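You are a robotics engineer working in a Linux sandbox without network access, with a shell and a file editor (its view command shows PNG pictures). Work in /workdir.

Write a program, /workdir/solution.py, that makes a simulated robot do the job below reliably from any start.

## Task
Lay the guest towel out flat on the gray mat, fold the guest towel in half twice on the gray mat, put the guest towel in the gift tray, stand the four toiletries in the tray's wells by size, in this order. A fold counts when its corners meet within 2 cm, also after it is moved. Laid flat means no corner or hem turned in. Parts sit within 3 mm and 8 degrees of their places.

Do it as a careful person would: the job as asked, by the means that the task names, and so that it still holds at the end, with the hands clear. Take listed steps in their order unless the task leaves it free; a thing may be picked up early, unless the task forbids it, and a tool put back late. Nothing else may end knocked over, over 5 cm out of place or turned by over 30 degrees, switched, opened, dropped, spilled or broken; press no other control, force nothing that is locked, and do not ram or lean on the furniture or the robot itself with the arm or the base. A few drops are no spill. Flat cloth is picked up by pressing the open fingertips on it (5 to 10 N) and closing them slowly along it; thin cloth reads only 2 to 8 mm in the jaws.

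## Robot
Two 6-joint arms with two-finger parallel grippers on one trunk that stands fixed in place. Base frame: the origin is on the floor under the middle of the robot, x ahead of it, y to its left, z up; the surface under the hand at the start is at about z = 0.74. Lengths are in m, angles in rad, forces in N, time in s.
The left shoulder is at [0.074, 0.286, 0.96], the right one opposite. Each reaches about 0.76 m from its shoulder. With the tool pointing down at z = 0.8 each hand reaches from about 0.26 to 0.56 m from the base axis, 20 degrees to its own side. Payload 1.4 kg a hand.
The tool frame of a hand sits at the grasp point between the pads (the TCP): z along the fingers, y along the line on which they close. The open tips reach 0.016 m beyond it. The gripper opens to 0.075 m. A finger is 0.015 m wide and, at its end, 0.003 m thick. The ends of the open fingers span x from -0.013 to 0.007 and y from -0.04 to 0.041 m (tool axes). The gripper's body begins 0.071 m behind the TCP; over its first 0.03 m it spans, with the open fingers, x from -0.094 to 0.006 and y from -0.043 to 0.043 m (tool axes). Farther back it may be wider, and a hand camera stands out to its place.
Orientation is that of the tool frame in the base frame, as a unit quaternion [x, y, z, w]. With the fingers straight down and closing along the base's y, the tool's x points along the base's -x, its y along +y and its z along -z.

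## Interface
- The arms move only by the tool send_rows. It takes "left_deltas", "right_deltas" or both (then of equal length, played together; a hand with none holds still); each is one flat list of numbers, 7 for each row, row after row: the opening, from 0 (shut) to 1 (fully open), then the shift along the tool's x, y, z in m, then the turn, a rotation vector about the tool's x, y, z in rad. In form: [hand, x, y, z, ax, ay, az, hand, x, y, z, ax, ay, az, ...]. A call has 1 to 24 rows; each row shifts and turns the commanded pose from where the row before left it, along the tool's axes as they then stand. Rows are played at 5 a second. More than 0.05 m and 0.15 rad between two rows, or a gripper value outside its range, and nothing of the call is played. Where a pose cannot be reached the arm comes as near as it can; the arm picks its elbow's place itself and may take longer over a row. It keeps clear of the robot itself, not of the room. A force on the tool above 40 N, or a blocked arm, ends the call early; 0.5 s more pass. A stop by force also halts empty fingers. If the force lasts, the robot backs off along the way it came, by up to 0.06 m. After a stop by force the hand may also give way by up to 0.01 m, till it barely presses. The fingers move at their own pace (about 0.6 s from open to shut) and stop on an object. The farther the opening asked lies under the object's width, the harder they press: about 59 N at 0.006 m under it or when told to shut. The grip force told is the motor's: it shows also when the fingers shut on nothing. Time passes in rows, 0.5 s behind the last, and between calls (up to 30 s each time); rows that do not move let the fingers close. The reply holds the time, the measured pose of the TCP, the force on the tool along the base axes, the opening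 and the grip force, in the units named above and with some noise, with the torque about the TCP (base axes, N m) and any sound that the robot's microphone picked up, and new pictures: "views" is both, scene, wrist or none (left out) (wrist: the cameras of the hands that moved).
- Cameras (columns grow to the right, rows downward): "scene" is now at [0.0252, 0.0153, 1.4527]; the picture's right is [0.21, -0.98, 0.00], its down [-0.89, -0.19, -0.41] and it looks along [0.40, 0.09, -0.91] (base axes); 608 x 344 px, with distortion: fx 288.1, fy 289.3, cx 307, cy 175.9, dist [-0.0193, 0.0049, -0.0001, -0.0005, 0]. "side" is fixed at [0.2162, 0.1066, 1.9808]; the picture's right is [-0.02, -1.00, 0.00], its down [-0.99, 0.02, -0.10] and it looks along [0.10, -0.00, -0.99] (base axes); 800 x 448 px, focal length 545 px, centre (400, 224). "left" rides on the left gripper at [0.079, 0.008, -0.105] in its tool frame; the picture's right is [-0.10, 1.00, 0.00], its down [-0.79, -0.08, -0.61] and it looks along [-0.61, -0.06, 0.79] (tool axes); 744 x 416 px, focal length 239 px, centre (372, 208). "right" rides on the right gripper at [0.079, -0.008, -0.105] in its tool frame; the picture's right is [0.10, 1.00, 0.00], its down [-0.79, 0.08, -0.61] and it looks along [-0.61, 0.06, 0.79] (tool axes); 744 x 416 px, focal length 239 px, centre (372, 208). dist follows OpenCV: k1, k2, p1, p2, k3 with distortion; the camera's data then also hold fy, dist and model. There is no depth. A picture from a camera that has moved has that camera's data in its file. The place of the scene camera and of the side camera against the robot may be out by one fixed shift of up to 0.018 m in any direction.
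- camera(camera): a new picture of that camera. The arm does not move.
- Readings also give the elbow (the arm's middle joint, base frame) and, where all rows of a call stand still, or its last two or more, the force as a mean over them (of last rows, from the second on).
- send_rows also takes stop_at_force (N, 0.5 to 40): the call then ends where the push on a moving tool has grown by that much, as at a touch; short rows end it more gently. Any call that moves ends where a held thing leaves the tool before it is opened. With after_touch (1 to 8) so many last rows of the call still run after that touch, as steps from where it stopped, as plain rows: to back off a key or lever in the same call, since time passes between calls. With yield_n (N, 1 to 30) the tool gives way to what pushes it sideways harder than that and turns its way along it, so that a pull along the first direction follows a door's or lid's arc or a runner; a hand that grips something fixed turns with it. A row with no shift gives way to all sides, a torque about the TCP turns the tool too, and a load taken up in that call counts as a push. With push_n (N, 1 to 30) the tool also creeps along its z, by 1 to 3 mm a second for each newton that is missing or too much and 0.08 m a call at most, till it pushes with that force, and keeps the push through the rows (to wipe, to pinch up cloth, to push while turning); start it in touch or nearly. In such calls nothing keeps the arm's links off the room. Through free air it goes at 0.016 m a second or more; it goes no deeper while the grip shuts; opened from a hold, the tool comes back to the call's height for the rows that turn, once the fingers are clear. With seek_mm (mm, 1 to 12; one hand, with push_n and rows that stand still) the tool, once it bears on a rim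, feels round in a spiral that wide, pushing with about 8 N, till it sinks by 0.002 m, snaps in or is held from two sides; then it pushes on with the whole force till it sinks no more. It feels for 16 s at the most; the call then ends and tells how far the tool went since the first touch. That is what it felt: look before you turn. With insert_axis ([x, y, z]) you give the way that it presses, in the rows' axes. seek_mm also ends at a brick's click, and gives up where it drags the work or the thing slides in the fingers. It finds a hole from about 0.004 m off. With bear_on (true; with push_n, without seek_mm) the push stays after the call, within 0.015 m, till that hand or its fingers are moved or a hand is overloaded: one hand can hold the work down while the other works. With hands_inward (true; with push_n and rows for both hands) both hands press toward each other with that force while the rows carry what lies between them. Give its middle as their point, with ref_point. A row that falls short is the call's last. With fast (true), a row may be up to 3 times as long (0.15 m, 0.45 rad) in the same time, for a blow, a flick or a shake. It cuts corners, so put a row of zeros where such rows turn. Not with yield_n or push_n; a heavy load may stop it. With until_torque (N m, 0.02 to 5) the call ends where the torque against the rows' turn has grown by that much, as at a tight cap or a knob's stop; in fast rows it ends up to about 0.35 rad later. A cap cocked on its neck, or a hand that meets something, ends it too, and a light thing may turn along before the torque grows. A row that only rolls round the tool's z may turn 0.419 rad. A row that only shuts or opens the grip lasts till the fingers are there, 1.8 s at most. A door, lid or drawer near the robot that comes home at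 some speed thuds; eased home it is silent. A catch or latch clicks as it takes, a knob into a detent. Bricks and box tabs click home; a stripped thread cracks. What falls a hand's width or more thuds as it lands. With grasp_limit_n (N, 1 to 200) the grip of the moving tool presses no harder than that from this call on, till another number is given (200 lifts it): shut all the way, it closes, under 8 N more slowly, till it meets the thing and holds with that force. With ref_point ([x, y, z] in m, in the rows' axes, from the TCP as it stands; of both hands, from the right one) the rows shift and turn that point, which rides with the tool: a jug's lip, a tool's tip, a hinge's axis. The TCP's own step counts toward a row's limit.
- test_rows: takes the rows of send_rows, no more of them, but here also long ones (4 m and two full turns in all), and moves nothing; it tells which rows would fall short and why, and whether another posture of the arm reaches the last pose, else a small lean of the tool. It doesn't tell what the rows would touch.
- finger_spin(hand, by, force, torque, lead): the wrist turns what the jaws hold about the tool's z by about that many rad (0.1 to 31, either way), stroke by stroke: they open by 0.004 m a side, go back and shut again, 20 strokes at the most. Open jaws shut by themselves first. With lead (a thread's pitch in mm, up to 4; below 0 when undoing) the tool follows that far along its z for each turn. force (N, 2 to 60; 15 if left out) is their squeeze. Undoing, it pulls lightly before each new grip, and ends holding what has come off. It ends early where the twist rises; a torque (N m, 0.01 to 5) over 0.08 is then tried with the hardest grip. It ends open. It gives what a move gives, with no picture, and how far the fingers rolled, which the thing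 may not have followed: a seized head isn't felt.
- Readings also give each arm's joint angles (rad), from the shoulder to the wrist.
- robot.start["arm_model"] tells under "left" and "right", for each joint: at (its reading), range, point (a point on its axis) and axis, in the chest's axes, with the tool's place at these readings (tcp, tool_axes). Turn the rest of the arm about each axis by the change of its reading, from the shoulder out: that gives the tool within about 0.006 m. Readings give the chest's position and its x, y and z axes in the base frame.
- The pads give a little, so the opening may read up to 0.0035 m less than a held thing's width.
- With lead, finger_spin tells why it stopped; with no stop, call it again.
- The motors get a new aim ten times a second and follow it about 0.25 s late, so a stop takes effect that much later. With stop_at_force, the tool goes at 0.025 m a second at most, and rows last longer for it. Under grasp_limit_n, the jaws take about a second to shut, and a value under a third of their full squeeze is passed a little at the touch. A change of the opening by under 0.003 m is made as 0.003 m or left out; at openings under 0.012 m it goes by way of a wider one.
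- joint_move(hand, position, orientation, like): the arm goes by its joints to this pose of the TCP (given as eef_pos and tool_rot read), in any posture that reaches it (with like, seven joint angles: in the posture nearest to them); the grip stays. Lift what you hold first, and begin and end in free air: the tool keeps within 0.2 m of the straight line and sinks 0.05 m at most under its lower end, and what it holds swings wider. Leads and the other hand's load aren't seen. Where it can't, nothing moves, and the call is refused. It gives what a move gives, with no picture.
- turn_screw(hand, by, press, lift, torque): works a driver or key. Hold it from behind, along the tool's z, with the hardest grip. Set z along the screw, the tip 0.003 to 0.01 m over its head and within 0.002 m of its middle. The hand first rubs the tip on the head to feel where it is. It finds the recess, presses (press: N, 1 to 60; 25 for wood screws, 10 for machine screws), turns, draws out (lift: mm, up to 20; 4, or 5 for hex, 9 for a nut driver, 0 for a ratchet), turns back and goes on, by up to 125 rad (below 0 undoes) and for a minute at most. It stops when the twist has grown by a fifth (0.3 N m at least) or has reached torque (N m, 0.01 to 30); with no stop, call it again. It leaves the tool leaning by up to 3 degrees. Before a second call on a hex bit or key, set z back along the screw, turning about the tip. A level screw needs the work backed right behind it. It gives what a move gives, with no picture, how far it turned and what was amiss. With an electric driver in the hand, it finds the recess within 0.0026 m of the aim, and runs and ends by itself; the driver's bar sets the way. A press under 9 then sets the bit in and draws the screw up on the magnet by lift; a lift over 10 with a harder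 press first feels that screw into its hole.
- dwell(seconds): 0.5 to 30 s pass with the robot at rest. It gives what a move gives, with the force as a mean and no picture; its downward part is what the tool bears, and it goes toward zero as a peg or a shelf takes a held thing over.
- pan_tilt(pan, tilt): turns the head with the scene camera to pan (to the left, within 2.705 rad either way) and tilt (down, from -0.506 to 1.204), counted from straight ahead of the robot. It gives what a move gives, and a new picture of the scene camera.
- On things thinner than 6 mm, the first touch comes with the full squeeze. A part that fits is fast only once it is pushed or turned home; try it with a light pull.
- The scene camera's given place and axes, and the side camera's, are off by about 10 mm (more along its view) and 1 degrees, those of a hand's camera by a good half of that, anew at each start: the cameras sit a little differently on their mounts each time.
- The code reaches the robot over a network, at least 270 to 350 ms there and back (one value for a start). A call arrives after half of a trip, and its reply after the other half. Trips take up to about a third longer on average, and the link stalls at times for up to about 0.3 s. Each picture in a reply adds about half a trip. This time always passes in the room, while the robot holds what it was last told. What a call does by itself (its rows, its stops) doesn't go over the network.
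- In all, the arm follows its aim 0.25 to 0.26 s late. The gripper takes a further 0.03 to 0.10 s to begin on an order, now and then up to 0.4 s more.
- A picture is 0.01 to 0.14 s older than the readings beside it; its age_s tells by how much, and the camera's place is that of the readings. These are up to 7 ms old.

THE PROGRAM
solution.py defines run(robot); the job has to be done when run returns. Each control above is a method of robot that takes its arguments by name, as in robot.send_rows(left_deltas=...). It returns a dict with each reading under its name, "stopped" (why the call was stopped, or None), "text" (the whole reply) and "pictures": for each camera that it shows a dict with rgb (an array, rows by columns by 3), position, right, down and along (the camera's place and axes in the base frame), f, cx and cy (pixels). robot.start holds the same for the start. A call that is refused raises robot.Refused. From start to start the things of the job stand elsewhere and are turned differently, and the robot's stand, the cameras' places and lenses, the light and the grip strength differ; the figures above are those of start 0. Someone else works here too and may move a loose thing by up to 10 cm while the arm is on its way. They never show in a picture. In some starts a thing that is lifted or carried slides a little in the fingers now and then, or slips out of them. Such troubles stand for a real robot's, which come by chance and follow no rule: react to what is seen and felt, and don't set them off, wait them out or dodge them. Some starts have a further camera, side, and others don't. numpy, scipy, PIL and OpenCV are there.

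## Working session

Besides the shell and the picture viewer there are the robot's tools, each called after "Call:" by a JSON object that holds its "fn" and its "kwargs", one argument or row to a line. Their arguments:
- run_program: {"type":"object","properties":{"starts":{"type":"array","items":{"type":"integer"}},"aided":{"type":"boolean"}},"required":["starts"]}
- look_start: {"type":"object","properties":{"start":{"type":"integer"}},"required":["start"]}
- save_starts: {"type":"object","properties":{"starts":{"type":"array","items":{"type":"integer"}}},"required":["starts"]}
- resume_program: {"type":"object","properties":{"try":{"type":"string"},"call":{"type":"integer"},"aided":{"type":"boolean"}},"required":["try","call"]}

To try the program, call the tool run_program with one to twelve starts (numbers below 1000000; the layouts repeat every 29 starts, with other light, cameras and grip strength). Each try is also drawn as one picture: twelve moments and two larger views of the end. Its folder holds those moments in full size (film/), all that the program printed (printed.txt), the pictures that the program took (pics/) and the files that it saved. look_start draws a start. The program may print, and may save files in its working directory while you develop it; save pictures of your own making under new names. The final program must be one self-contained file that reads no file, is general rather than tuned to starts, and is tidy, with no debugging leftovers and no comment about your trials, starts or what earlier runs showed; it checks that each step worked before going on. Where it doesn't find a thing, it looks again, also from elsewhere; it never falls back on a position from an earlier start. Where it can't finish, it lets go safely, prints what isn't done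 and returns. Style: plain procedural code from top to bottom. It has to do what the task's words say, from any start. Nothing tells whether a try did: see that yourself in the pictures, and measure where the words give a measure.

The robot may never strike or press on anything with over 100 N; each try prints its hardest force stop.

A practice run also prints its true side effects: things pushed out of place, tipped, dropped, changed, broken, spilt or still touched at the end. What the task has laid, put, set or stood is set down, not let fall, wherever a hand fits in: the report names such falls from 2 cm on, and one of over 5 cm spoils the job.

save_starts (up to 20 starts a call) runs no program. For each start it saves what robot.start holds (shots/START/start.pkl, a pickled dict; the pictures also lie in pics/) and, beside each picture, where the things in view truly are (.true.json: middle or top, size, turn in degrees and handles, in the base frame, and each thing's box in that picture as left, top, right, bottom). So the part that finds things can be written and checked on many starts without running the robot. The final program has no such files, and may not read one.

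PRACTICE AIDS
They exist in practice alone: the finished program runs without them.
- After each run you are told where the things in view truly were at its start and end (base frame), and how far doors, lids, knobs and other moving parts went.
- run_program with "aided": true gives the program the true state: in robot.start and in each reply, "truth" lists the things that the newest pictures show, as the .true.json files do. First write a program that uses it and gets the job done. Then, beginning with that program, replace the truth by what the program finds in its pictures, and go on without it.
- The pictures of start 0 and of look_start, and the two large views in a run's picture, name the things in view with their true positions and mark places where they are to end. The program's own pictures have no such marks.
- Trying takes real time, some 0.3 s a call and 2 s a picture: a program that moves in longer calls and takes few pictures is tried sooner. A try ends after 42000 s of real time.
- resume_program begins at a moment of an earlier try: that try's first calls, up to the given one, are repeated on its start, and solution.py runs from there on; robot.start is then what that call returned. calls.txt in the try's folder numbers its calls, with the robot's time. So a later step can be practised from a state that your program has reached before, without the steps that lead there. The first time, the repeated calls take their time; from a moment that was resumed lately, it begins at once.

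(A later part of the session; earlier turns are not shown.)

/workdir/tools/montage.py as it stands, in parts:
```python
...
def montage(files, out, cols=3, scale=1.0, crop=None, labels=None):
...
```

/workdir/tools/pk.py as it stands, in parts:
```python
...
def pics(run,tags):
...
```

```bash
cd /workdir && cat tools/ops.py && python3 tools/ops.py 028 && python3 tools/ops.py 027
```

```text
# ops.py RUN : corner offsets (cm; along = toward the open end, across = toward the hems) after each fold / carry
import sys,re,glob,numpy as np
for d in sorted(glob.glob(f'/workdir/runs/{sys.argv[1]}_*')):
    out=[]; order=None; w=''; way=-1 if "'way': -1" in open(d+'/log.txt').read() else 1
    for l in open(d+'/log.txt'):
        if l.startswith('  #'): continue
        if re.match(r"\[\d+\] \{",l): out.append(l.strip()[4:])
        m=re.match(r'\[(\d+)\] closed \w+ \[.*?\] ([\d.]+)',l)
        if m: w+=' w%.1f'%(1000*float(m[2]))
        m=re.match(r'\[\d+\] slip \[.*?\] \[(.*?)\]',l)
        if m: w+=' cant%.2f'%abs(float(m[1].split()[1]))
        if 'FLAT' in l: w=''
        if 'MISS' in l and order is not None: out.append('   MISS'+w); w=''
        m=re.match(r'\[(\d+)\] (fold1|fold2|held2|after \w+) TOWEL (\[\[.*?\]\]) open \S+ top (\S+)',l)
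        if not m: continue
        c=np.array(eval(m[3]))*100
        if m[2]=='fold1':
            y=np.argsort(c[:,1]); R=y[:2][np.argsort(c[y[:2],2])]; L=y[2:][np.argsort(c[y[2:],2])]; order=[L[0],L[1],R[1],R[0]][::way]; c=c[order]
            al=(c[0]-c[3])[:2]; al/=np.linalg.norm(al); hd=np.arctan2(al[1],al[0]); M=np.array([al,[way*al[1],-way*al[0]]]).T
            out.append('   %3s fold1 stays(%+.1f %+.1f) moves(%+.1f %+.1f) top %.1f'%(m[1],*(c[1]-c[0])[:2]@M,*(c[2]-c[3])[:2]@M,float(m[4])*100-74.1)+w); w=''; continue
        c=c[order]; rest=open(d+'/log.txt').read().split(l)[-1]; p=re.match(r'\[\d+\] packet \[(.*?)\]',re.sub(r'  #.*\n','',rest))
        if p and m[2]!='held2': hd=float(p[1].split()[2])
        al=np.array([np.cos(hd),np.sin(hd)]); o=(c-c[0])[:,:2]@np.array([al,[way*al[1],-way*al[0]]]).T; D=np.linalg.norm(o[:,None]-o,axis=-1)
        out.append('   %3s %-10s al %+.1f %+.1f %+.1f  ac %+.1f %+.1f %+.1f  z %s gap %.1f span %.1f top %.1f'%(m[1],m[2],*o[1:,0],*o[1:,1],np.round(c[:,2]-c[:,2].min(),1),o[2,0]-o[3,0],D.max(),float(m[4])*100-74.1)+w); w=''
    print(d[-9:],*[o+'\n' for o in out],end='\n' if not out else '')
start1743 {'way': -1, 'draw': 0.0, 'cant2': 1.0, 'pre': {'left': -0.0, 'right': 0.0}, 'squeeze': 200, 'from2': 0.03, 'cant3': 0, 'inset': 0.02, 'flap1': {'left': 0.036, 'right': 0.04}, 'depth2': 0.035, 'flap2': 0.038, 'across2': 0.0, 'drag': 0.01, 'brush3': 0.04, 'aside': 0.02, 'depth': 0.05, 'least': 0.0, 'end': 430}
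    228 fold1 stays(+0.1 -0.6) moves(+0.4 +0.4) top 2.2 w3.8 w4.4
    262 held2      al -0.0 -1.9 -3.7  ac -0.5 +0.1 +0.8  z [0.  0.7 5.2 3.3] gap 1.8 span 3.9 top 5.4 w4.4
    270 fold2      al +0.1 -0.2 -1.5  ac -0.6 +0.9 +0.1  z [0.  0.6 0.4 2.3] gap 1.4 span 1.8 top 3.7 cant0.70
    293 after slide al -0.1 -0.2 -1.6  ac -0.6 +0.9 +0.0  z [0.  0.6 0.4 2.3] gap 1.4 span 1.6 top 3.7
    338 after tray al +0.9 +0.4 -2.2  ac -0.7 +0.9 +0.2  z [0.  0.6 0.4 2.4] gap 2.6 span 3.2 top 5.6 w8.6
    385 after tray al +1.5 +1.1 -1.2  ac -1.4 +0.1 -0.1  z [0.  0.4 0.5 1.8] gap 2.3 span 3.0 top 5.7 w9.2
start1791 {'way': -1, 'draw': 0.08, 'cant2': 1.0, 'pre': {'left': -0.0, 'right': 0.0}, 'squeeze': 200, 'from2': 0.03, 'cant3': 0.75, 'inset': 0.02, 'flap1': {'left': 0.036, 'right': 0.04}, 'depth2': 0.035, 'flap2': 0.038, 'across2': 0.0, 'drag': 0.01, 'brush3': 0.04, 'aside': 0.02, 'depth': 0.05, 'least': 0.0, 'end': 430}
    209 fold1 stays(+0.2 -0.1) moves(+0.4 +0.8) top 2.3 w4.4 w5.2
    235 held2      al +0.1 -2.7 -3.9  ac -0.1 +0.0 +0.1  z [0.  0.6 4.8 2.9] gap 1.2 span 4.0 top 5.0 w4.4
    243 fold2      al +0.1 +0.1 -1.6  ac -0.1 +0.6 -0.6  z [0.  0.6 1.  1.8] gap 1.7 span 2.0 top 4.1 cant0.50
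    265 after slide al +0.1 +0.1 -1.4  ac -0.0 +0.6 -0.6  z [0.  0.6 1.  1.9] gap 1.4 span 1.9 top 4.0
    307 after tray al +2.2 +2.0 +1.9  ac -1.4 -0.1 -1.8  z [0.  0.  0.4 1.6] gap 0.1 span 2.7 top 5.5 w8.9 cant0.75
    350 after tray al +4.8 -6.9 -5.8  ac +0.1 +19.9 +20.4  z [1.5 1.5 0.  1.1] gap -1.1 span 23.0 top 5.1 w12.9 cant0.76
start1819 {'way': -1, 'draw': 0.08, 'cant2': 1.0, 'pre': {'left': -0.005, 'right': 0.0}, 'squeeze': 200, 'from2': 0.03, 'cant3': 0.75, 'inset': 0.02, 'flap1': {'left': 0.036, 'right': 0.04}, 'depth2': 0.035, 'flap2': 0.038, 'across2': 0.0, 'drag': 0.01, 'brush3': 0.04, 'aside': 0.02, 'depth': 0.05, 'least': 0.0, 'end': 430}
    230 fold1 stays(-0.0 +0.4) moves(+0.7 +0.3) top 2.4 w4.9 w3.5
    263 held2      al -0.5 -3.8 -5.2  ac +0.5 +1.8 +0.7  z [0.  1.1 4.3 3.9] gap 1.3 span 5.2 top 6.4 w3.8
    271 fold2      al -0.4 -1.8 -3.5  ac +0.3 +1.9 +1.0  z [0.  1.  1.  1.8] gap 1.7 span 3.6 top 4.4 cant0.80
    294 after slide al +0.1 -2.0 -3.5  ac +0.6 +2.0 +1.3  z [0.  0.6 1.  1.8] gap 1.6 span 3.8 top 4.3
    338 after tray al +2.7 -13.5 -13.5  ac -8.3 -8.4 -7.9  z [1.5 0.  4.9 4.4] gap -0.0 span 16.2 top 6.6 w11.5 cant0.65
start1840 {'way': 1, 'draw': 0.08, 'cant2': 1.0, 'pre': {'left': 0.006, 'right': 0.008}, 'squeeze': 200, 'from2': 0.03, 'cant3': 0, 'inset': 0.02, 'flap1': {'left': 0.04, 'right': 0.036}, 'depth2': 0.035, 'flap2': 0.038, 'across2': 0.0, 'drag': 0.01, 'brush3': 0.04, 'aside': 0.02, 'depth': 0.05, 'least': 0.0, 'end': 430}
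start1866 {'way': -1, 'draw': 0.0, 'cant2': 1.0, 'pre': {'left': -0.0, 'right': 0.0}, 'squeeze': 12, 'from2': 0.03, 'cant3': 0.75, 'inset': 0.02, 'flap1': {'left': 0.036, 'right': 0.04}, 'depth2': 0.035, 'flap2': 0.038, 'across2': 0.0, 'drag': 0.01, 'brush3': 0.04, 'aside': 0.02, 'depth': 0.05, 'least': 0.0, 'end': 430}
    223 fold1 stays(+0.0 -0.3) moves(+1.2 -0.6) top 2.5 w4.3 w3.8
    247 held2      al -0.2 -3.0 -4.8  ac -0.3 -0.2 -0.3  z [0.  0.6 4.4 2.9] gap 1.8 span 4.8 top 4.7 w5.4
    256 fold2      al -0.2 -1.3 -3.4  ac -0.3 -0.0 +0.5  z [0.  0.6 1.1 1.7] gap 2.1 span 3.4 top 3.8 cant0.75
    279 after slide al -0.2 -1.4 -3.5  ac -0.3 +0.1 +0.5  z [0.  0.6 1.1 1.7] gap 2.1 span 3.6 top 3.8
    327 after tray al +3.1 -2.4 -3.6  ac +0.4 -21.4 -22.4  z [0.3 0.3 0.7 0. ] gap 1.2 span 23.8 top 4.5 w20.5 cant0.14
start1886 {'way': -1, 'draw': 0.08, 'cant2': 1.0, 'pre': {'left': -0.0, 'right': 0.0}, 'squeeze': 12, 'from2': 0.03, 'cant3': 0.75, 'inset': 0.02, 'flap1': {'left': 0.036, 'right': 0.04}, 'depth2': 0.035, 'flap2': 0.038, 'across2': 0.0, 'drag': 0.01, 'brush3': 0.04, 'aside': 0.02, 'depth': 0.05, 'least': 0.0, 'end': 430}
    188 fold1 stays(+0.5 -0.5) moves(+0.7 +0.6) top 2.4 w5.4 w3.2
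    223 held2      al +0.1 -2.5 -3.7  ac -0.5 +1.5 -0.2  z [0.  1.1 4.3 3.3] gap 1.2 span 3.8 top 5.0 w6.8
    231 fold2      al +0.3 -1.1 -2.2  ac -0.4 +1.5 +0.3  z [0.  0.5 0.8 1.8] gap 1.1 span 2.6 top 4.2 cant0.75
    253 after slide al +0.3 -1.2 -2.3  ac -0.5 +1.5 +0.3  z [0.  0.5 0.7 1.8] gap 1.2 span 2.8 top 4.0
    297 after tray al +1.3 +0.5 +0.3  ac -0.4 +1.3 +0.3  z [0.  0.6 0.6 1.9] gap 0.2 span 1.8 top 6.0 w16.0 cant0.61
    348 after tray al +6.2 +6.8 +6.8  ac -0.9 +0.7 -0.3  z [0.  1.  1.9 3.2] gap -0.0 span 6.8 top 5.8 w15.6 cant0.61
start1926 {'way': -1, 'draw': 0.08, 'cant2': 1.0, 'pre': {'left': -0.005, 'right': 0.0}, 'squeeze': 12, 'from2': 0.03, 'cant3': 0, 'inset': 0.02, 'flap1': {'left': 0.036, 'right': 0.04}, 'depth2': 0.035, 'flap2': 0.038, 'across2': 0.0, 'drag': 0.01, 'brush3': 0.04, 'aside': 0.02, 'depth': 0.05, 'least': 0.0, 'end': 430}
    195 fold1 stays(+0.1 -0.4) moves(+0.4 -0.1) top 2.3 w4.9 w4.0
    229 held2      al -0.0 -2.1 -4.2  ac -0.4 +1.5 +1.2  z [0.  1.6 4.9 3.8] gap 2.1 span 4.5 top 6.9 w5.9
    238 fold2      al +0.1 +0.0 -2.5  ac -0.2 +1.3 +0.6  z [0.  1.  1.  2.5] gap 2.5 span 2.7 top 4.4 cant0.60
    261 after slide al +0.1 +0.1 -2.3  ac -0.1 +1.4 +0.7  z [0.  0.9 0.9 2.4] gap 2.4 span 2.5 top 4.3
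    306 after tray al +3.0 +3.1 +1.3  ac +0.1 +1.1 +1.1  z [0.  0.8 1.  3.3] gap 1.8 span 3.3 top 6.0 w19.1
start1968 {'way': 1, 'draw': 0.08, 'cant2': 1.0, 'pre': {'left': 0.006, 'right': 0.008}, 'squeeze': 12, 'from2': 0.03, 'cant3': 0.75, 'inset': 0.02, 'flap1': {'left': 0.04, 'right': 0.036}, 'depth2': 0.035, 'flap2': 0.038, 'across2': 0.0, 'drag': 0.01, 'brush3': 0.04, 'aside': 0.02, 'depth': 0.05, 'least': 0.0, 'end': 430}
    232 fold1 stays(+0.2 -0.9) moves(+1.2 +0.7) top 2.3 w4.8 w3.8
    262 held2      al +0.2 -2.8 -3.9  ac -0.5 +1.0 -0.6  z [0.  1.3 4.3 2.7] gap 1.1 span 4.1 top 6.6 w6.3
    273 fold2      al +0.3 +0.6 -1.1  ac -0.3 +1.2 +0.7  z [0.  0.6 1.1 2.4] gap 1.7 span 1.7 top 4.4 cant0.16
    295 after slide al +0.4 +0.5 -1.2  ac -0.3 +1.2 +0.8  z [0.  0.6 1.2 2.4] gap 1.7 span 1.8 top 4.3
    339 after tray al +1.2 +2.0 +0.7  ac -0.2 +0.8 +1.5  z [0.  0.5 0.9 2.2] gap 1.3 span 2.2 top 5.1 w13.2 cant0.76
    383 after tray al +1.0 +6.7 +5.9  ac +0.3 +1.0 +1.0  z [0.  0.3 2.4 3.7] gap 0.8 span 6.8 top 5.4 w17.8 cant0.75
start2000 {'way': -1, 'draw': 0.0, 'cant2': 1.0, 'pre': {'left': -0.0, 'right': 0.0}, 'squeeze': 12, 'from2': 0.02, 'cant3': 0.75, 'inset': 0.02, 'flap1': {'left': 0.036, 'right': 0.04}, 'depth2': 0.035, 'flap2': 0.038, 'across2': 0.0, 'drag': 0.01, 'brush3': 0.04, 'aside': 0.02, 'depth': 0.05, 'least': 0.0, 'end': 430}
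    218 fold1 stays(+0.2 -0.9) moves(+0.8 +0.8) top 2.1 w7.4 w3.6
    241 held2      al +0.1 -2.5 -3.5  ac -0.8 +0.2 -1.7  z [0.  0.8 4.3 3.5] gap 1.0 span 3.8 top 6.2 w7.8
    250 fold2      al +0.1 +0.1 -1.6  ac -0.8 -0.3 +0.1  z [0.  0.6 1.1 1.7] gap 1.7 span 1.9 top 4.1 cant0.75
    273 after slide al +0.1 +0.1 -1.5  ac -0.8 -0.3 +0.1  z [0.  0.6 1.1 1.7] gap 1.6 span 1.8 top 4.0
    320 after tray al +0.8 -2.7 -4.0  ac -22.4 -22.6 -24.1  z [0.  2.  1.1 0. ] gap 1.3 span 24.4 top 4.6 w20.3 cant0.21
start2016 {'way': -1, 'draw': 0.08, 'cant2': 1.0, 'pre': {'left': -0.0, 'right': 0.0}, 'squeeze': 12, 'from2': 0.02, 'cant3': 0, 'inset': 0.02, 'flap1': {'left': 0.036, 'right': 0.04}, 'depth2': 0.035, 'flap2': 0.038, 'across2': 0.0, 'drag': 0.01, 'brush3': 0.04, 'aside': 0.02, 'depth': 0.05, 'least': 0.0, 'end': 430}
    355 fold1 stays(-0.5 +1.7) moves(+0.7 +1.1) top 2.2 w3.8 w3.8
    390 held2      al -0.5 -10.5 -12.2  ac +1.7 +0.1 -1.6  z [0.  0.6 4.4 4.2] gap 1.7 span 12.3 top 7.2 w3.8
    398 fold2      al -0.5 -8.7 -10.9  ac +1.7 -0.3 -1.0  z [0.  0.6 1.2 2.2] gap 2.2 span 10.9 top 5.5 cant0.90
start2048 {'way': -1, 'draw': 0.08, 'cant2': 1.0, 'pre': {'left': -0.005, 'right': 0.0}, 'squeeze': 12, 'from2': 0.02, 'cant3': 0.75, 'inset': 0.02, 'flap1': {'left': 0.036, 'right': 0.04}, 'depth2': 0.035, 'flap2': 0.038, 'across2': 0.0, 'drag': 0.01, 'brush3': 0.04, 'aside': 0.02, 'depth': 0.05, 'least': 0.0, 'end': 430}
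    208 fold1 stays(+0.3 +0.6) moves(+0.8 +0.7) top 2.5 w6.2 w3.4
    240 held2      al +0.3 -2.5 -3.5  ac +0.5 +1.4 -0.5  z [0.  0.5 4.5 3.6] gap 1.0 span 3.9 top 5.8 w5.9
    249 fold2      al +0.3 -0.7 -1.9  ac +0.5 +1.2 +0.4  z [0.  0.5 1.  1.8] gap 1.2 span 2.2 top 4.6 cant0.76
    272 after slide al +0.3 -0.5 -1.9  ac +0.6 +1.2 +0.5  z [0.  0.5 1.  1.8] gap 1.3 span 2.2 top 4.6
    318 after tray al +1.9 +1.2 +1.0  ac -1.8 -1.2 -1.8  z [0.  2.1 1.9 2.6] gap 0.2 span 2.6 top 5.8 w16.2 cant0.27
start2061 {'way': 1, 'draw': 0.08, 'cant2': 1.0, 'pre': {'left': 0.006, 'right': 0.008}, 'squeeze': 12, 'from2': 0.02, 'cant3': 0.75, 'inset': 0.02, 'flap1': {'left': 0.04, 'right': 0.036}, 'depth2': 0.035, 'flap2': 0.038, 'across2': 0.0, 'drag': 0.01, 'brush3': 0.04, 'aside': 0.02, 'depth': 0.05, 'least': 0.0, 'end': 430}
    298 fold1 stays(+0.3 -0.4) moves(+0.7 -0.7) top 2.8 w2.5 w5.5
    329 held2      al +0.3 -5.5 -6.2  ac -0.5 +1.3 +2.9  z [0.  0.6 4.2 2.7] gap 0.7 span 7.3 top 4.8 w7.8
    342 fold2      al +0.5 -2.2 -3.7  ac -0.4 +0.4 +0.6  z [0.  0.6 1.3 2.3] gap 1.5 span 4.3 top 3.6 cant0.30
    363 after slide al +0.5 -2.2 -3.7  ac -0.3 +0.5 +0.6  z [0.  0.6 1.2 1.9] gap 1.5 span 4.3 top 3.6
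    411 after tray al +0.8 -1.0 -2.9  ac -0.2 -0.4 -0.5  z [0.  0.5 1.3 2.9] gap 1.8 span 3.7 top 5.2 w14.3 cant0.19
start1392 {'inset': 0.011, 'flap1': 0.04, 'from2': 0.03, 'depth2': 0.035, 'flap2': 0.055, 'across2': 0.0, 'drag': 0.01, 'brush3': 0.04, 'aside': 0.01, 'depth': 0.05, 'least': 0.0, 'end': 520}
    326 fold1 stays(-1.2 +0.5) moves(-0.9 -1.0) top 2.1 w4.1 w3.0
    383 fold2      al -1.2 +1.8 -2.8  ac +0.5 -1.5 +0.4  z [0.  0.6 1.7 1.7] gap 4.6 span 5.0 top 5.0 w4.3
    442 after mat  al -0.8 +2.0 -14.6  ac +1.0 -1.7 +6.5  z [0.  0.6 1.4 0. ] gap 16.6 span 18.5 top 4.9 w5.6
start1433 {'inset': 0.02, 'flap1': 0.038, 'from2': 0.03, 'depth2': 0.035, 'flap2': 0.055, 'across2': 0.0, 'drag': 0.01, 'brush3': 0.04, 'aside': 0.025, 'depth': 0.05, 'least': 0.0, 'end': 520}
    238 fold1 stays(-0.8 +0.8) moves(-0.2 -0.0) top 2.5 w4.8 w4.8
    292 fold2      al -0.6 +2.6 -0.8  ac +1.0 -0.2 +0.1  z [0.  0.9 1.6 1.9] gap 3.4 span 3.4 top 5.6 w4.8
    347 after mat  al +17.6 +20.8 +18.1  ac -1.2 -1.5 -2.0  z [1.6 0.  0.  1.1] gap 2.7 span 20.8 top 4.3 w7.7
start1456 {'inset': 0.011, 'flap1': 0.042, 'from2': 0.03, 'depth2': 0.035, 'flap2': 0.045, 'across2': 0.0, 'drag': 0.01, 'brush3': 0.04, 'aside': 0.025, 'depth': 0.05, 'least': 0.0, 'end': 520}
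start1482 {'inset': 0.02, 'flap1': 0.04, 'from2': 0.03, 'depth2': 0.035, 'flap2': 0.045, 'across2': 0.0, 'drag': 0.01, 'brush3': 0.04, 'aside': 0.01, 'depth': 0.05, 'least': 0.0, 'end': 520}
    209 fold1 stays(-0.6 +0.4) moves(+0.1 +0.0) top 2.4 w4.8 w3.0
    259 fold2      al -0.2 +1.1 -1.1  ac +0.3 -0.9 -0.8  z [0.  1.3 1.4 2.5] gap 2.2 span 2.2 top 4.0 w8.7
    288 after slide al -0.2 +1.1 -1.1  ac +0.3 -0.9 -0.7  z [0.  1.3 1.4 2.5] gap 2.2 span 2.2 top 3.9
    323 after mat  al -0.1 +1.2 -0.9  ac +0.5 -0.9 -0.5  z [0.  0.8 0.5 2.4] gap 2.2 span 2.2 top 3.5 w14.7
    381 after tray al +1.1 +2.6 +1.4  ac +0.5 -1.5 -1.3  z [0.  0.8 0.4 2.3] gap 1.2 span 3.0 top 5.0 w9.3
start1529 {'inset': 0.011, 'flap1': 0.038, 'from2': 0.03, 'depth2': 0.035, 'flap2': 0.055, 'across2': 0.0, 'drag': 0.01, 'brush3': 0.04, 'aside': 0.025, 'depth': 0.05, 'least': 0.04, 'end': 520}
    224 fold1 stays(+0.0 +0.3) moves(+0.5 +0.3) top 2.5 w2.6 w2.7
    272 fold2      al -0.2 +0.1 -2.6  ac +0.3 +0.6 +1.3  z [0.  0.6 1.3 2.5] gap 2.6 span 2.9 top 4.9 w4.8
    330 after mat  al +1.1 +1.6 -0.9  ac +0.1 +2.0 +4.3  z [0.  0.3 0.1 0.4] gap 2.5 span 4.7 top 4.2 w8.8
    384 after tray al +0.8 +0.8 -1.4  ac +0.6 +2.9 +5.3  z [0.3 0.  0.  0.5] gap 2.2 span 5.5 top 5.8 w8.7
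    438 after tray al +1.0 +2.0 -0.4  ac +0.6 +3.4 +6.0  z [0.4 0.  0.  0.4] gap 2.4 span 6.0 top 5.6 w8.3
    495 after mat  al +4.7 +4.1 +2.2  ac -4.3 -2.0 +0.2  z [0.1 0.  0.  1.1] gap 1.9 span 6.4 top 3.4 w8.7
    547 after mat  al +3.6 +3.3 +1.1  ac -3.2 -0.4 +1.4  z [0.1 0.  0.  1.3] gap 2.1 span 5.3 top 3.2 w9.2
start1559 {'inset': 0.02, 'flap1': 0.042, 'from2': 0.03, 'depth2': 0.035, 'flap2': 0.055, 'across2': 0.0, 'drag': 0.01, 'brush3': 0.04, 'aside': 0.025, 'depth': 0.05, 'least': 0.04, 'end': 520}
    171 fold1 stays(-0.3 -0.1) moves(-0.3 -0.0) top 2.3 w3.8 w6.0
    215 fold2      al -0.4 +0.3 -3.0  ac +0.2 -0.6 +0.8  z [0.  0.9 1.1 2.4] gap 3.4 span 3.6 top 5.7 w4.8
    269 after mat  al -0.4 +0.9 -2.5  ac -0.4 -1.5 +0.8  z [0.  1.  0.9 2.3] gap 3.4 span 4.1 top 5.3 w12.5
    327 after tray al +0.8 +1.1 -1.3  ac -2.1 -4.1 -1.6  z [0.  0.9 1.1 2.7] gap 2.4 span 4.2 top 5.7 w9.6
start1581 {'inset': 0.011, 'flap1': 0.04, 'from2': 0.03, 'depth2': 0.035, 'flap2': 0.045, 'across2': -0.005, 'drag': 0.01, 'brush3': 0.04, 'aside': 0.01, 'depth': 0.05, 'least': 0.04, 'end': 520}
    256 fold1 stays(-0.4 -1.1) moves(-0.7 -1.6) top 2.2 w6.6 w6.6
    313 fold2      al -0.7 +2.1 -1.6  ac -0.7 -3.1 -0.9  z [0.  0.8 1.1 2.7] gap 3.7 span 4.3 top 5.1 w6.6
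start1596 {'inset': 0.02, 'flap1': 0.038, 'from2': 0.03, 'depth2': 0.035, 'flap2': 0.045, 'across2': -0.005, 'drag': 0.01, 'brush3': 0.04, 'aside': 0.025, 'depth': 0.05, 'least': 0.04, 'end': 520}
    236 fold1 stays(-0.8 +0.9) moves(-0.3 +1.1) top 2.3 w4.8 w3.5
    290 fold2      al -0.6 +3.3 -0.2  ac +1.1 -0.4 -0.1  z [0.  0.6 0.2 2.2] gap 3.4 span 4.1 top 5.5 w6.4
    322 after slide al -0.5 +3.3 -0.1  ac +1.0 -0.3 +0.0  z [0.  0.5 0.2 2.3] gap 3.4 span 4.0 top 5.0
    364 after mat  al -0.4 -0.8 -2.9  ac +1.0 -0.3 +0.7  z [0.  0.8 1.2 3. ] gap 2.1 span 3.0 top 3.9 w6.4
    417 after tray al +2.8 +3.6 +0.7  ac +1.3 +0.0 +1.9  z [0.  1.3 0.6 3.8] gap 2.9 span 3.6 top 5.8 w14.7
start1633 {'inset': 0.011, 'flap1': 0.042, 'from2': 0.03, 'depth2': 0.035, 'flap2': 0.055, 'across2': -0.005, 'drag': 0.01, 'brush3': 0.04, 'aside': 0.025, 'depth': 0.05, 'least': 0.0, 'end': 520}
    316 fold1 stays(-0.4 -0.6) moves(-0.0 -1.3) top 2.2 w7.0 w4.7
    372 fold2      al -0.4 +0.9 -1.3  ac -0.6 -2.4 -0.7  z [0.  1.3 1.4 2.1] gap 2.2 span 2.8 top 4.1 w8.6
    431 after mat  al +0.3 +2.1 +0.1  ac -0.7 -3.5 -1.2  z [0.  1.1 0.6 2. ] gap 2.0 span 4.1 top 3.4 w8.6
    483 after tray al +0.9 +2.3 +0.7  ac -0.4 -3.0 -0.4  z [0.  1.  0.7 2.1] gap 1.6 span 3.8 top 5.5 w8.6
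    536 after tray al +1.1 +2.6 +0.8  ac -0.4 -3.1 -0.6  z [0.  1.  0.1 1.8] gap 1.7 span 4.0 top 5.4 w9.7
start1663 {'inset': 0.02, 'flap1': 0.04, 'from2': 0.03, 'depth2': 0.035, 'flap2': 0.055, 'across2': -0.005, 'drag': 0.01, 'brush3': 0.04, 'aside': 0.01, 'depth': 0.05, 'least': 0.0, 'end': 520}
    223 fold1 stays(-0.7 +0.8) moves(-0.5 -0.5) top 2.2 w4.2 w2.6
    275 fold2      al -0.7 +1.9 -2.1  ac +0.9 -0.0 +0.5  z [0.  1.1 1.7 2.2] gap 4.0 span 4.1 top 5.0 w5.9
    331 after mat  al -1.1 +0.8 -2.5  ac +1.4 +1.5 +2.7  z [0.  0.5 1.2 1.5] gap 3.3 span 3.7 top 4.6 w7.5
    389 after tray al +0.3 +1.9 +0.1  ac +1.2 +0.2 +2.1  z [0.  0.7 0.  1.7] gap 1.8 span 2.6 top 5.4 w9.9
    444 after tray al +0.8 +2.0 +2.9  ac +1.2 +0.5 +1.6  z [0.  0.7 0.  2. ] gap -0.9 span 3.3 top 4.8 w9.7
    500 after mat  al +3.8 +6.8 +5.6  ac -4.8 -1.6 -1.1  z [0.  0.  0.  0.5] gap 1.2 span 7.0 top 3.2 w8.1
    558 after mat  al +4.1 +1.0 +2.6  ac -3.3 -3.2 -2.4  z [0. 0. 1. 4.] gap -1.6 span 5.3 top 4.5 w8.4
start1695 {'inset': 0.011, 'flap1': 0.038, 'from2': 0.03, 'depth2': 0.035, 'flap2': 0.045, 'across2': -0.005, 'drag': 0.01, 'brush3': 0.04, 'aside': 0.025, 'depth': 0.05, 'least': 0.0, 'end': 520}
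    222 fold1 stays(-0.5 +0.1) moves(+0.2 +0.2) top 2.5 w3.5 w3.0
    274 fold2      al -0.4 +3.0 -0.8  ac +0.3 -0.6 -2.2  z [0.  0.8 1.9 1.9] gap 3.8 span 4.1 top 5.1 w7.6
    332 after mat  al +4.4 +6.5 +1.8  ac -4.8 -5.7 -6.0  z [0.  0.  0.2 2.1] gap 4.7 span 8.6 top 4.8 w6.9
start1728 {'inset': 0.02, 'flap1': 0.042, 'from2': 0.03, 'depth2': 0.035, 'flap2': 0.045, 'across2': -0.005, 'drag': 0.01, 'brush3': 0.04, 'aside': 0.025, 'depth': 0.05, 'least': 0.0, 'end': 520}
    325 fold1 stays(-0.8 -0.2) moves(-0.4 -0.6) top 2.4 w3.1 w3.6
    379 fold2      al -0.8 +2.8 -2.0  ac -0.1 -1.6 -0.3  z [0.  0.6 1.2 3.3] gap 4.9 span 5.1 top 6.1 w7.3
    415 after slide al -0.7 +2.9 -1.9  ac -0.2 -1.8 -0.3  z [0.  0.6 0.7 3.3] gap 4.8 span 5.0 top 5.5
    454 after mat  al +12.5 +15.4 +12.3  ac -4.1 -5.9 -3.7  z [0.5 0.  0.  1.7] gap 3.1 span 16.5 top 3.7 w7.8
```

```bash
cd /workdir && cat tools/pk.py tools/tr.py tools/montage.py; ls runs/028_start1791 runs/028_start1791/pics | head -80 | tr '\n' ' '; df -h /workdir | tail -1
```

```text
# pictures taken just before given tags: pk.py RUN tag1,tag2 [max]
import sys,re
def pics(run,tags):
    out=[]; last=[]
    for l in open(f'/workdir/runs/{run}/log.txt'):
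        if l.startswith('  #'):
            f=re.findall(r"'(\d+_\w+\.png)'",l); n=int(l.split()[0][1:])
            if f: last=f
        m=re.match(r'\[(\d+)\] ([\w ]+?) TOWEL',l)
        if m and m.group(2) in tags: out.append((m.group(2),n,[f'/workdir/runs/{run}/pics/'+x for x in last]))
    return out
import pickle
def trace(run):
    out=[]
    with open(f'/workdir/runs/{run}/trace.pkl','rb') as f:
        while True:
            try: out.append(pickle.load(f))
            except EOFError: return out
import sys, numpy as np
from PIL import Image, ImageDraw
def montage(files, out, cols=3, scale=1.0, crop=None, labels=None):
    ims=[]
    for i,f in enumerate(files):
        im=Image.open(f).convert('RGB') if isinstance(f,str) else Image.fromarray(f)
        if crop: im=im.crop(crop)
        if scale!=1: im=im.resize((int(im.width*scale),int(im.height*scale)),Image.LANCZOS)
        d=ImageDraw.Draw(im)
        lab=labels[i] if labels else (f if isinstance(f,str) else str(i))
        d.text((3,3),str(lab)[-40:],fill=(255,255,0))
        ims.append(im)
    w=max(i.width for i in ims); h=max(i.height for i in ims)
    rows=(len(ims)+cols-1)//cols
    M=Image.new('RGB',(w*cols,h*rows))
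    for k,im in enumerate(ims): M.paste(im,((k%cols)*w,(k//cols)*h))
    M.save(out)
if __name__=='__main__':
    montage(sys.argv[4:],sys.argv[1],int(sys.argv[2]),float(sys.argv[3]))
runs/028_start1791: calls.txt film film.png log.txt pics printed.txt solution.py trace.pkl  runs/028_start1791/pics: 000_left.json 000_left.png 000_right.json 000_right.png 000_scene.json 000_scene.png 000_side.json 000_side.png 001_scene.json 001_scene.png 002_left.json 002_left.png 002_right.json 002_right.png 003_left.json 003_left.png 003_right.json 003_right.png 004_left.json 004_left.png 004_right.json 004_right.png 006_left.json 006_left.png 006_right.json 006_right.png 009_scene.json 009_scene.png 010_scene.json 010_scene.png 011_scene.json 011_scene.png 012_scene.json 012_scene.png 013_left.json 013_left.png 030_scene.json 030_scene.png 031_left.json 031_left.png 031_right.json 031_right.png 058_scene.json 058_scene.png 059_left.json 059_left.png 059_right.json 059_right.png 086_scene.json 086_scene.png 087_left.json 087_left.png 087_right.json 087_right.png 096_left.json 096_left.png 096_right.json 096_right.png 099_left.json 099_left.png 099_right.json 099_right.png 100_left.json 100_left.png 100_right.json 100_right.png 102_left.json 102_left.png 102_right.json /dev/vda        252G  2.9G   79G   4% /
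```

```bash
cd /workdir && cat > tmp/v1.py <<'E'
import sys; sys.path.insert(0,'tools')
from pk import pics
from montage import montage
run=sys.argv[1]; tags=sys.argv[2].split(',')
fs=[];lb=[]
for t,n,f in pics(run,tags):
    for x in f: fs.append(x); lb.append(f'{t} {x[-14:]}')
k=int(sys.argv[3]) if len(sys.argv)>3 else 12
print(lb)
montage(fs[:k],'tmp/m.png',3,0.85,labels=lb)
E
python3 tmp/v1.py 028_start1886 "top4,diag4,nipped,over4,opened,after tray" 30 | cut -c1-900
```

```text
['opened s/095_left.png', 'opened /095_right.png', 'opened s/116_left.png', 'top4 s/120_left.png', 'diag4 s/121_left.png', 'nipped s/136_left.png', 'over4 s/139_left.png', 'over4 /139_scene.png', 'opened s/142_left.png', 'after tray /146_scene.png', 'top4 /147_right.png', 'diag4 /148_right.png', 'nipped s/157_left.png', 'over4 s/161_left.png', 'over4 /161_scene.png', 'opened s/164_left.png', 'after tray /167_scene.png', 'top4 /168_right.png', 'diag4 /169_right.png']
```

```bash
cd /workdir && R=runs/028_start1886/pics; python3 tools/montage.py tmp/m.png 2 1.0 $R/120_left.png $R/121_left.png $R/136_left.png $R/139_left.png $R/142_left.png $R/146_scene.png $R/147_right.png $R/148_right.png
```

```text
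(no output)
```

View /workdir/tmp/m.png

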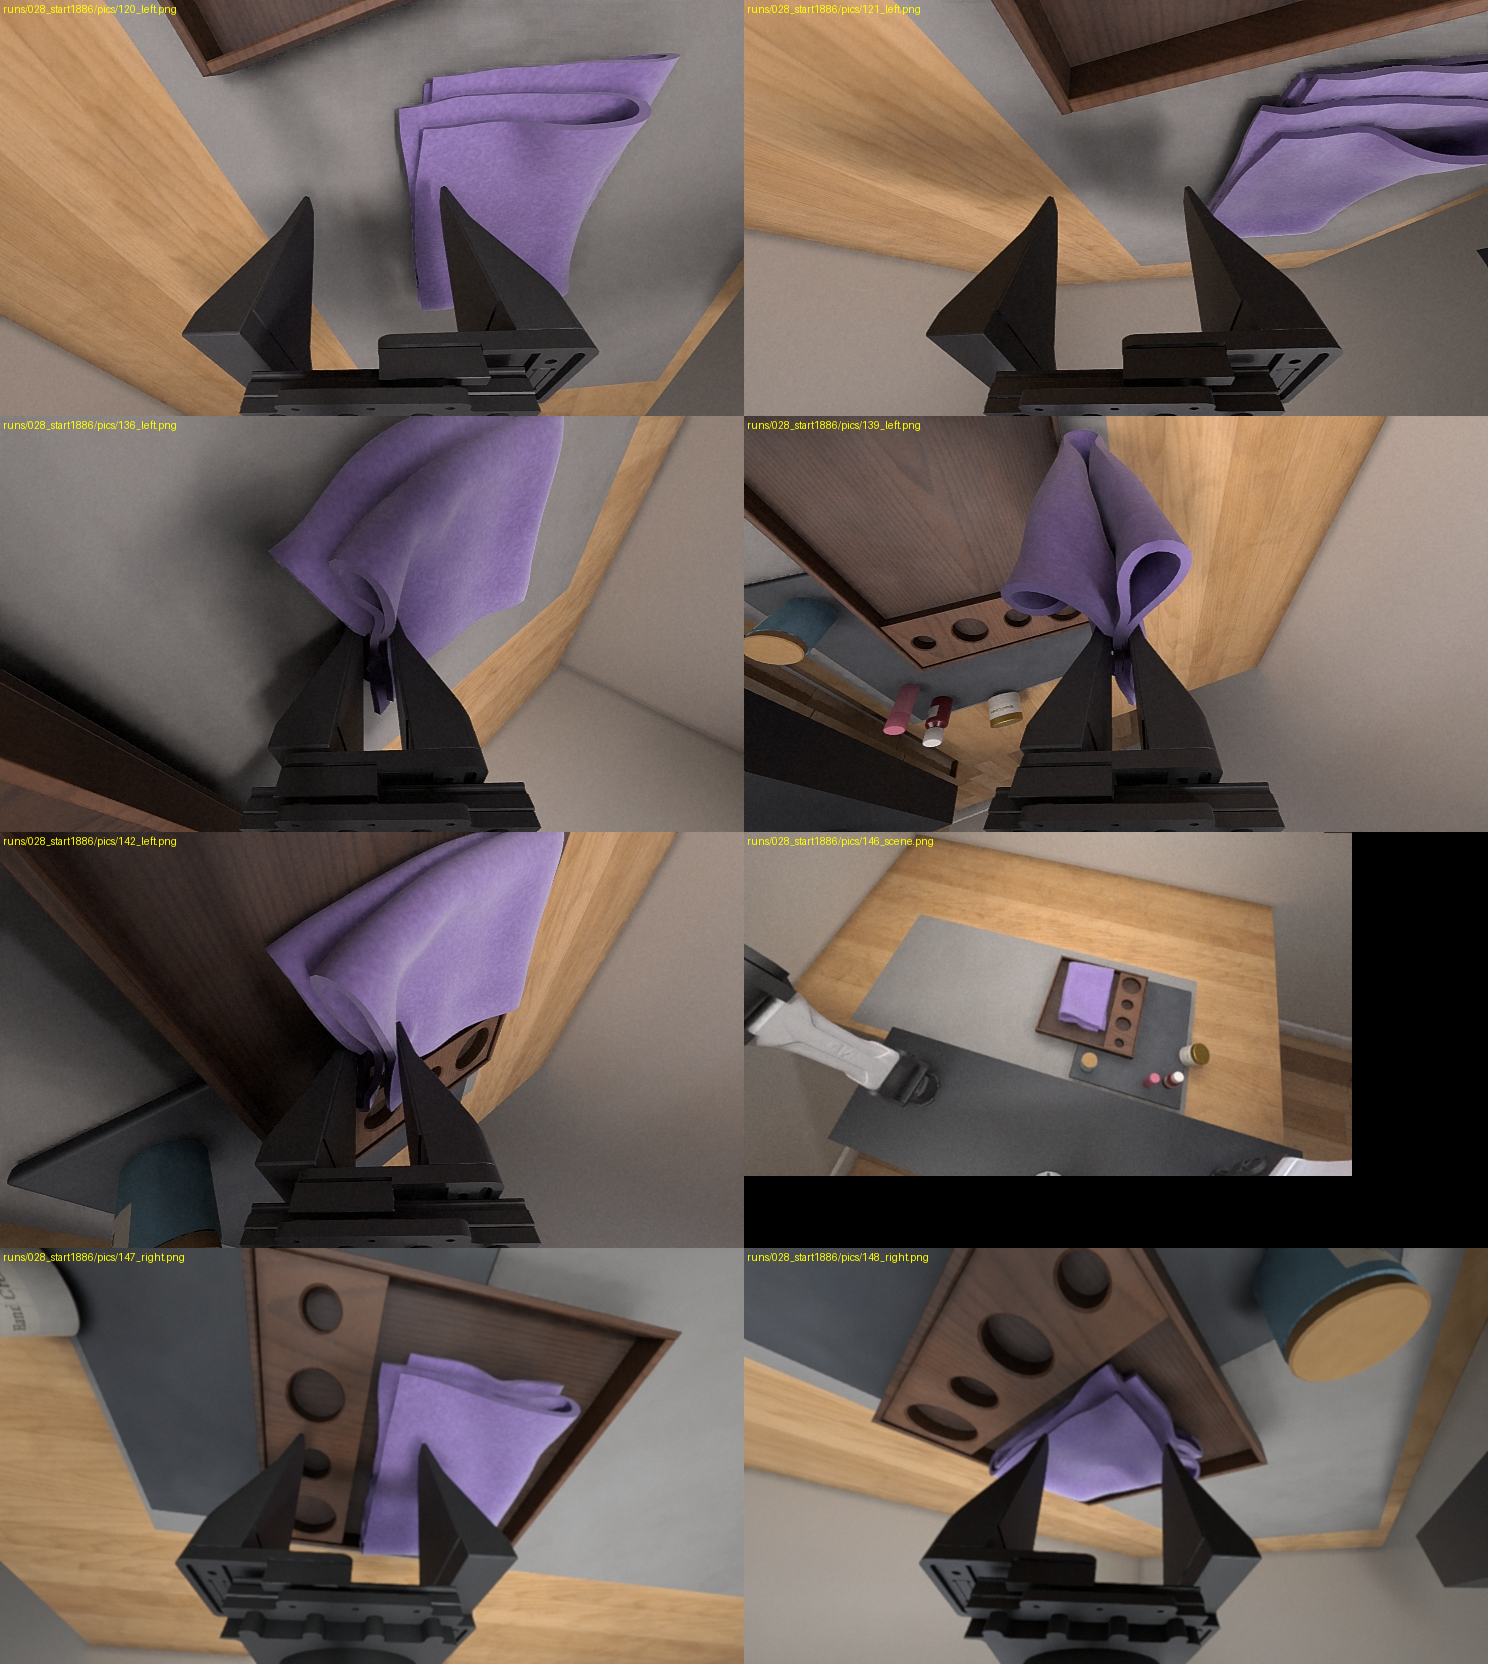

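```bash
cd /workdir && ls runs | awk -F_ '{print $1}' | uniq -c | tr '\n' ' '; ls tools; cat src/x7.py; python3 tools/f3.py 019 2>&1 | cut -c1-200 | head -90
```

```text
      1 003       3 004      12 005      12 006       2 007      12 008       1 009       1 010       1 011       1 012       1 013       1 014      12 015      12 016      12 017      12 018      12 019       3 020       3 021      12 022      12 023      12 024      12 025      12 026      12 027      12 028 all1.py
build.sh
cc.py
d4.py
env.py
ev.py
f1.py
f2.py
f2b.py
f2old.py
f3.py
fake.py
fake_resume.py
hz.py
injaw.py
kin.py
lay.py
lg.py
lib0.py
looks.py
montage.py
ops.py
ov.py
pf.py
pinches.py
pk.py
plan.py
pool.py
servo.py
sub.py
summ.py
tr.py
undef.py
viz.py
wr.py
wt.py

DEV_VIEWS,DEV_SCENE,DEV_BOTH='wrist','scene','both'
def run(robot):
    global V
    n=startno(); robot=Spy(robot); begin(robot); v=n//29%12
    middle=v%3>0
    V=dict(wide=0.045,depth1=(0.043,0.05)[v%2],glide=0.0 if middle else 0.012,from2=(0.05,0.06,0.045)[v%3],from3=0.05,depth2=0.052,high2=0.06,cant=0.6,short2=0.0,
           carry=[('clamp','nip'),('nip','clamp'),('crease','clamp'),('nip','crease')][v%4]); log(V)
    ok=survey(); log('survey',ok,state.get('mat'),state.get('caltray'),true_thing('gift tray'))
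    truth_solids()
    state['place']=work_place(); log('place',state['place'])
    flat=False; spreads=0; swings=0
    for attempt in range(7):
        park(HANDS); rim,shown=towel_outline(); tw(f'look{attempt}')
        uneven=unevenness(rim,shown,np.array([SHORT,LONG])); log('uneven',uneven); opened=true_thing('guest towel')['lies_open']
        if uneven.max()<1 or (opened>0.985 and spreads>1): flat=True; break
        if state['reply']['time_s']>190: break
        grips=long_hem(rim,shown,1.2 if attempt==1 else 0.5) if attempt and spreads<3 else None
        if grips:
            if not(all(take(h,g,rim) for h,g in grips.items()) and spread(grips)): log('MISS'); let_go()
            spreads+=1
        else:
            grip=free_corner(rim,shown); spreads=0; swings+=1
            if not(grip and take('left',grip,rim) and swing(grip,rim.mean(0),swings==1)): log('MISS'); let_go()
    if not flat: return
    log('FLAT'); state['fine']=True
    if not first_fold(rim): return log('MISS')
    park(HANDS); rim,shown=towel_outline(0.749); c=tw('fold1'); log('uneven',unevenness(rim,shown,np.array([SHORT/2,LONG])),corners_of(rim))
    if state['reply']['time_s']>270: return
    if not (middle_fold if middle else second_fold)(rim): return log('MISS')
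    park(HANDS); rim,shown=towel_outline(0.757); c=tw('fold2'); log('uneven',unevenness(rim,shown,np.array([SHORT/2,LONG/2])),corners_of(rim))
    for k,how in enumerate(V['carry']):
        last=k==1 or state['reply']['time_s']>235
        if state['reply']['time_s']>275 or np.ptp(c[:,:2],axis=0).max()>0.06 and 'fake' not in os.getcwd(): return
        if not move_to_tray(rim,how,last): return log('MISS')
        park(HANDS); rim,shown=towel_outline(0.757); c=tw('moved'); log('tray',in_frame(state['T'],state['tray']))
        if last: return
```

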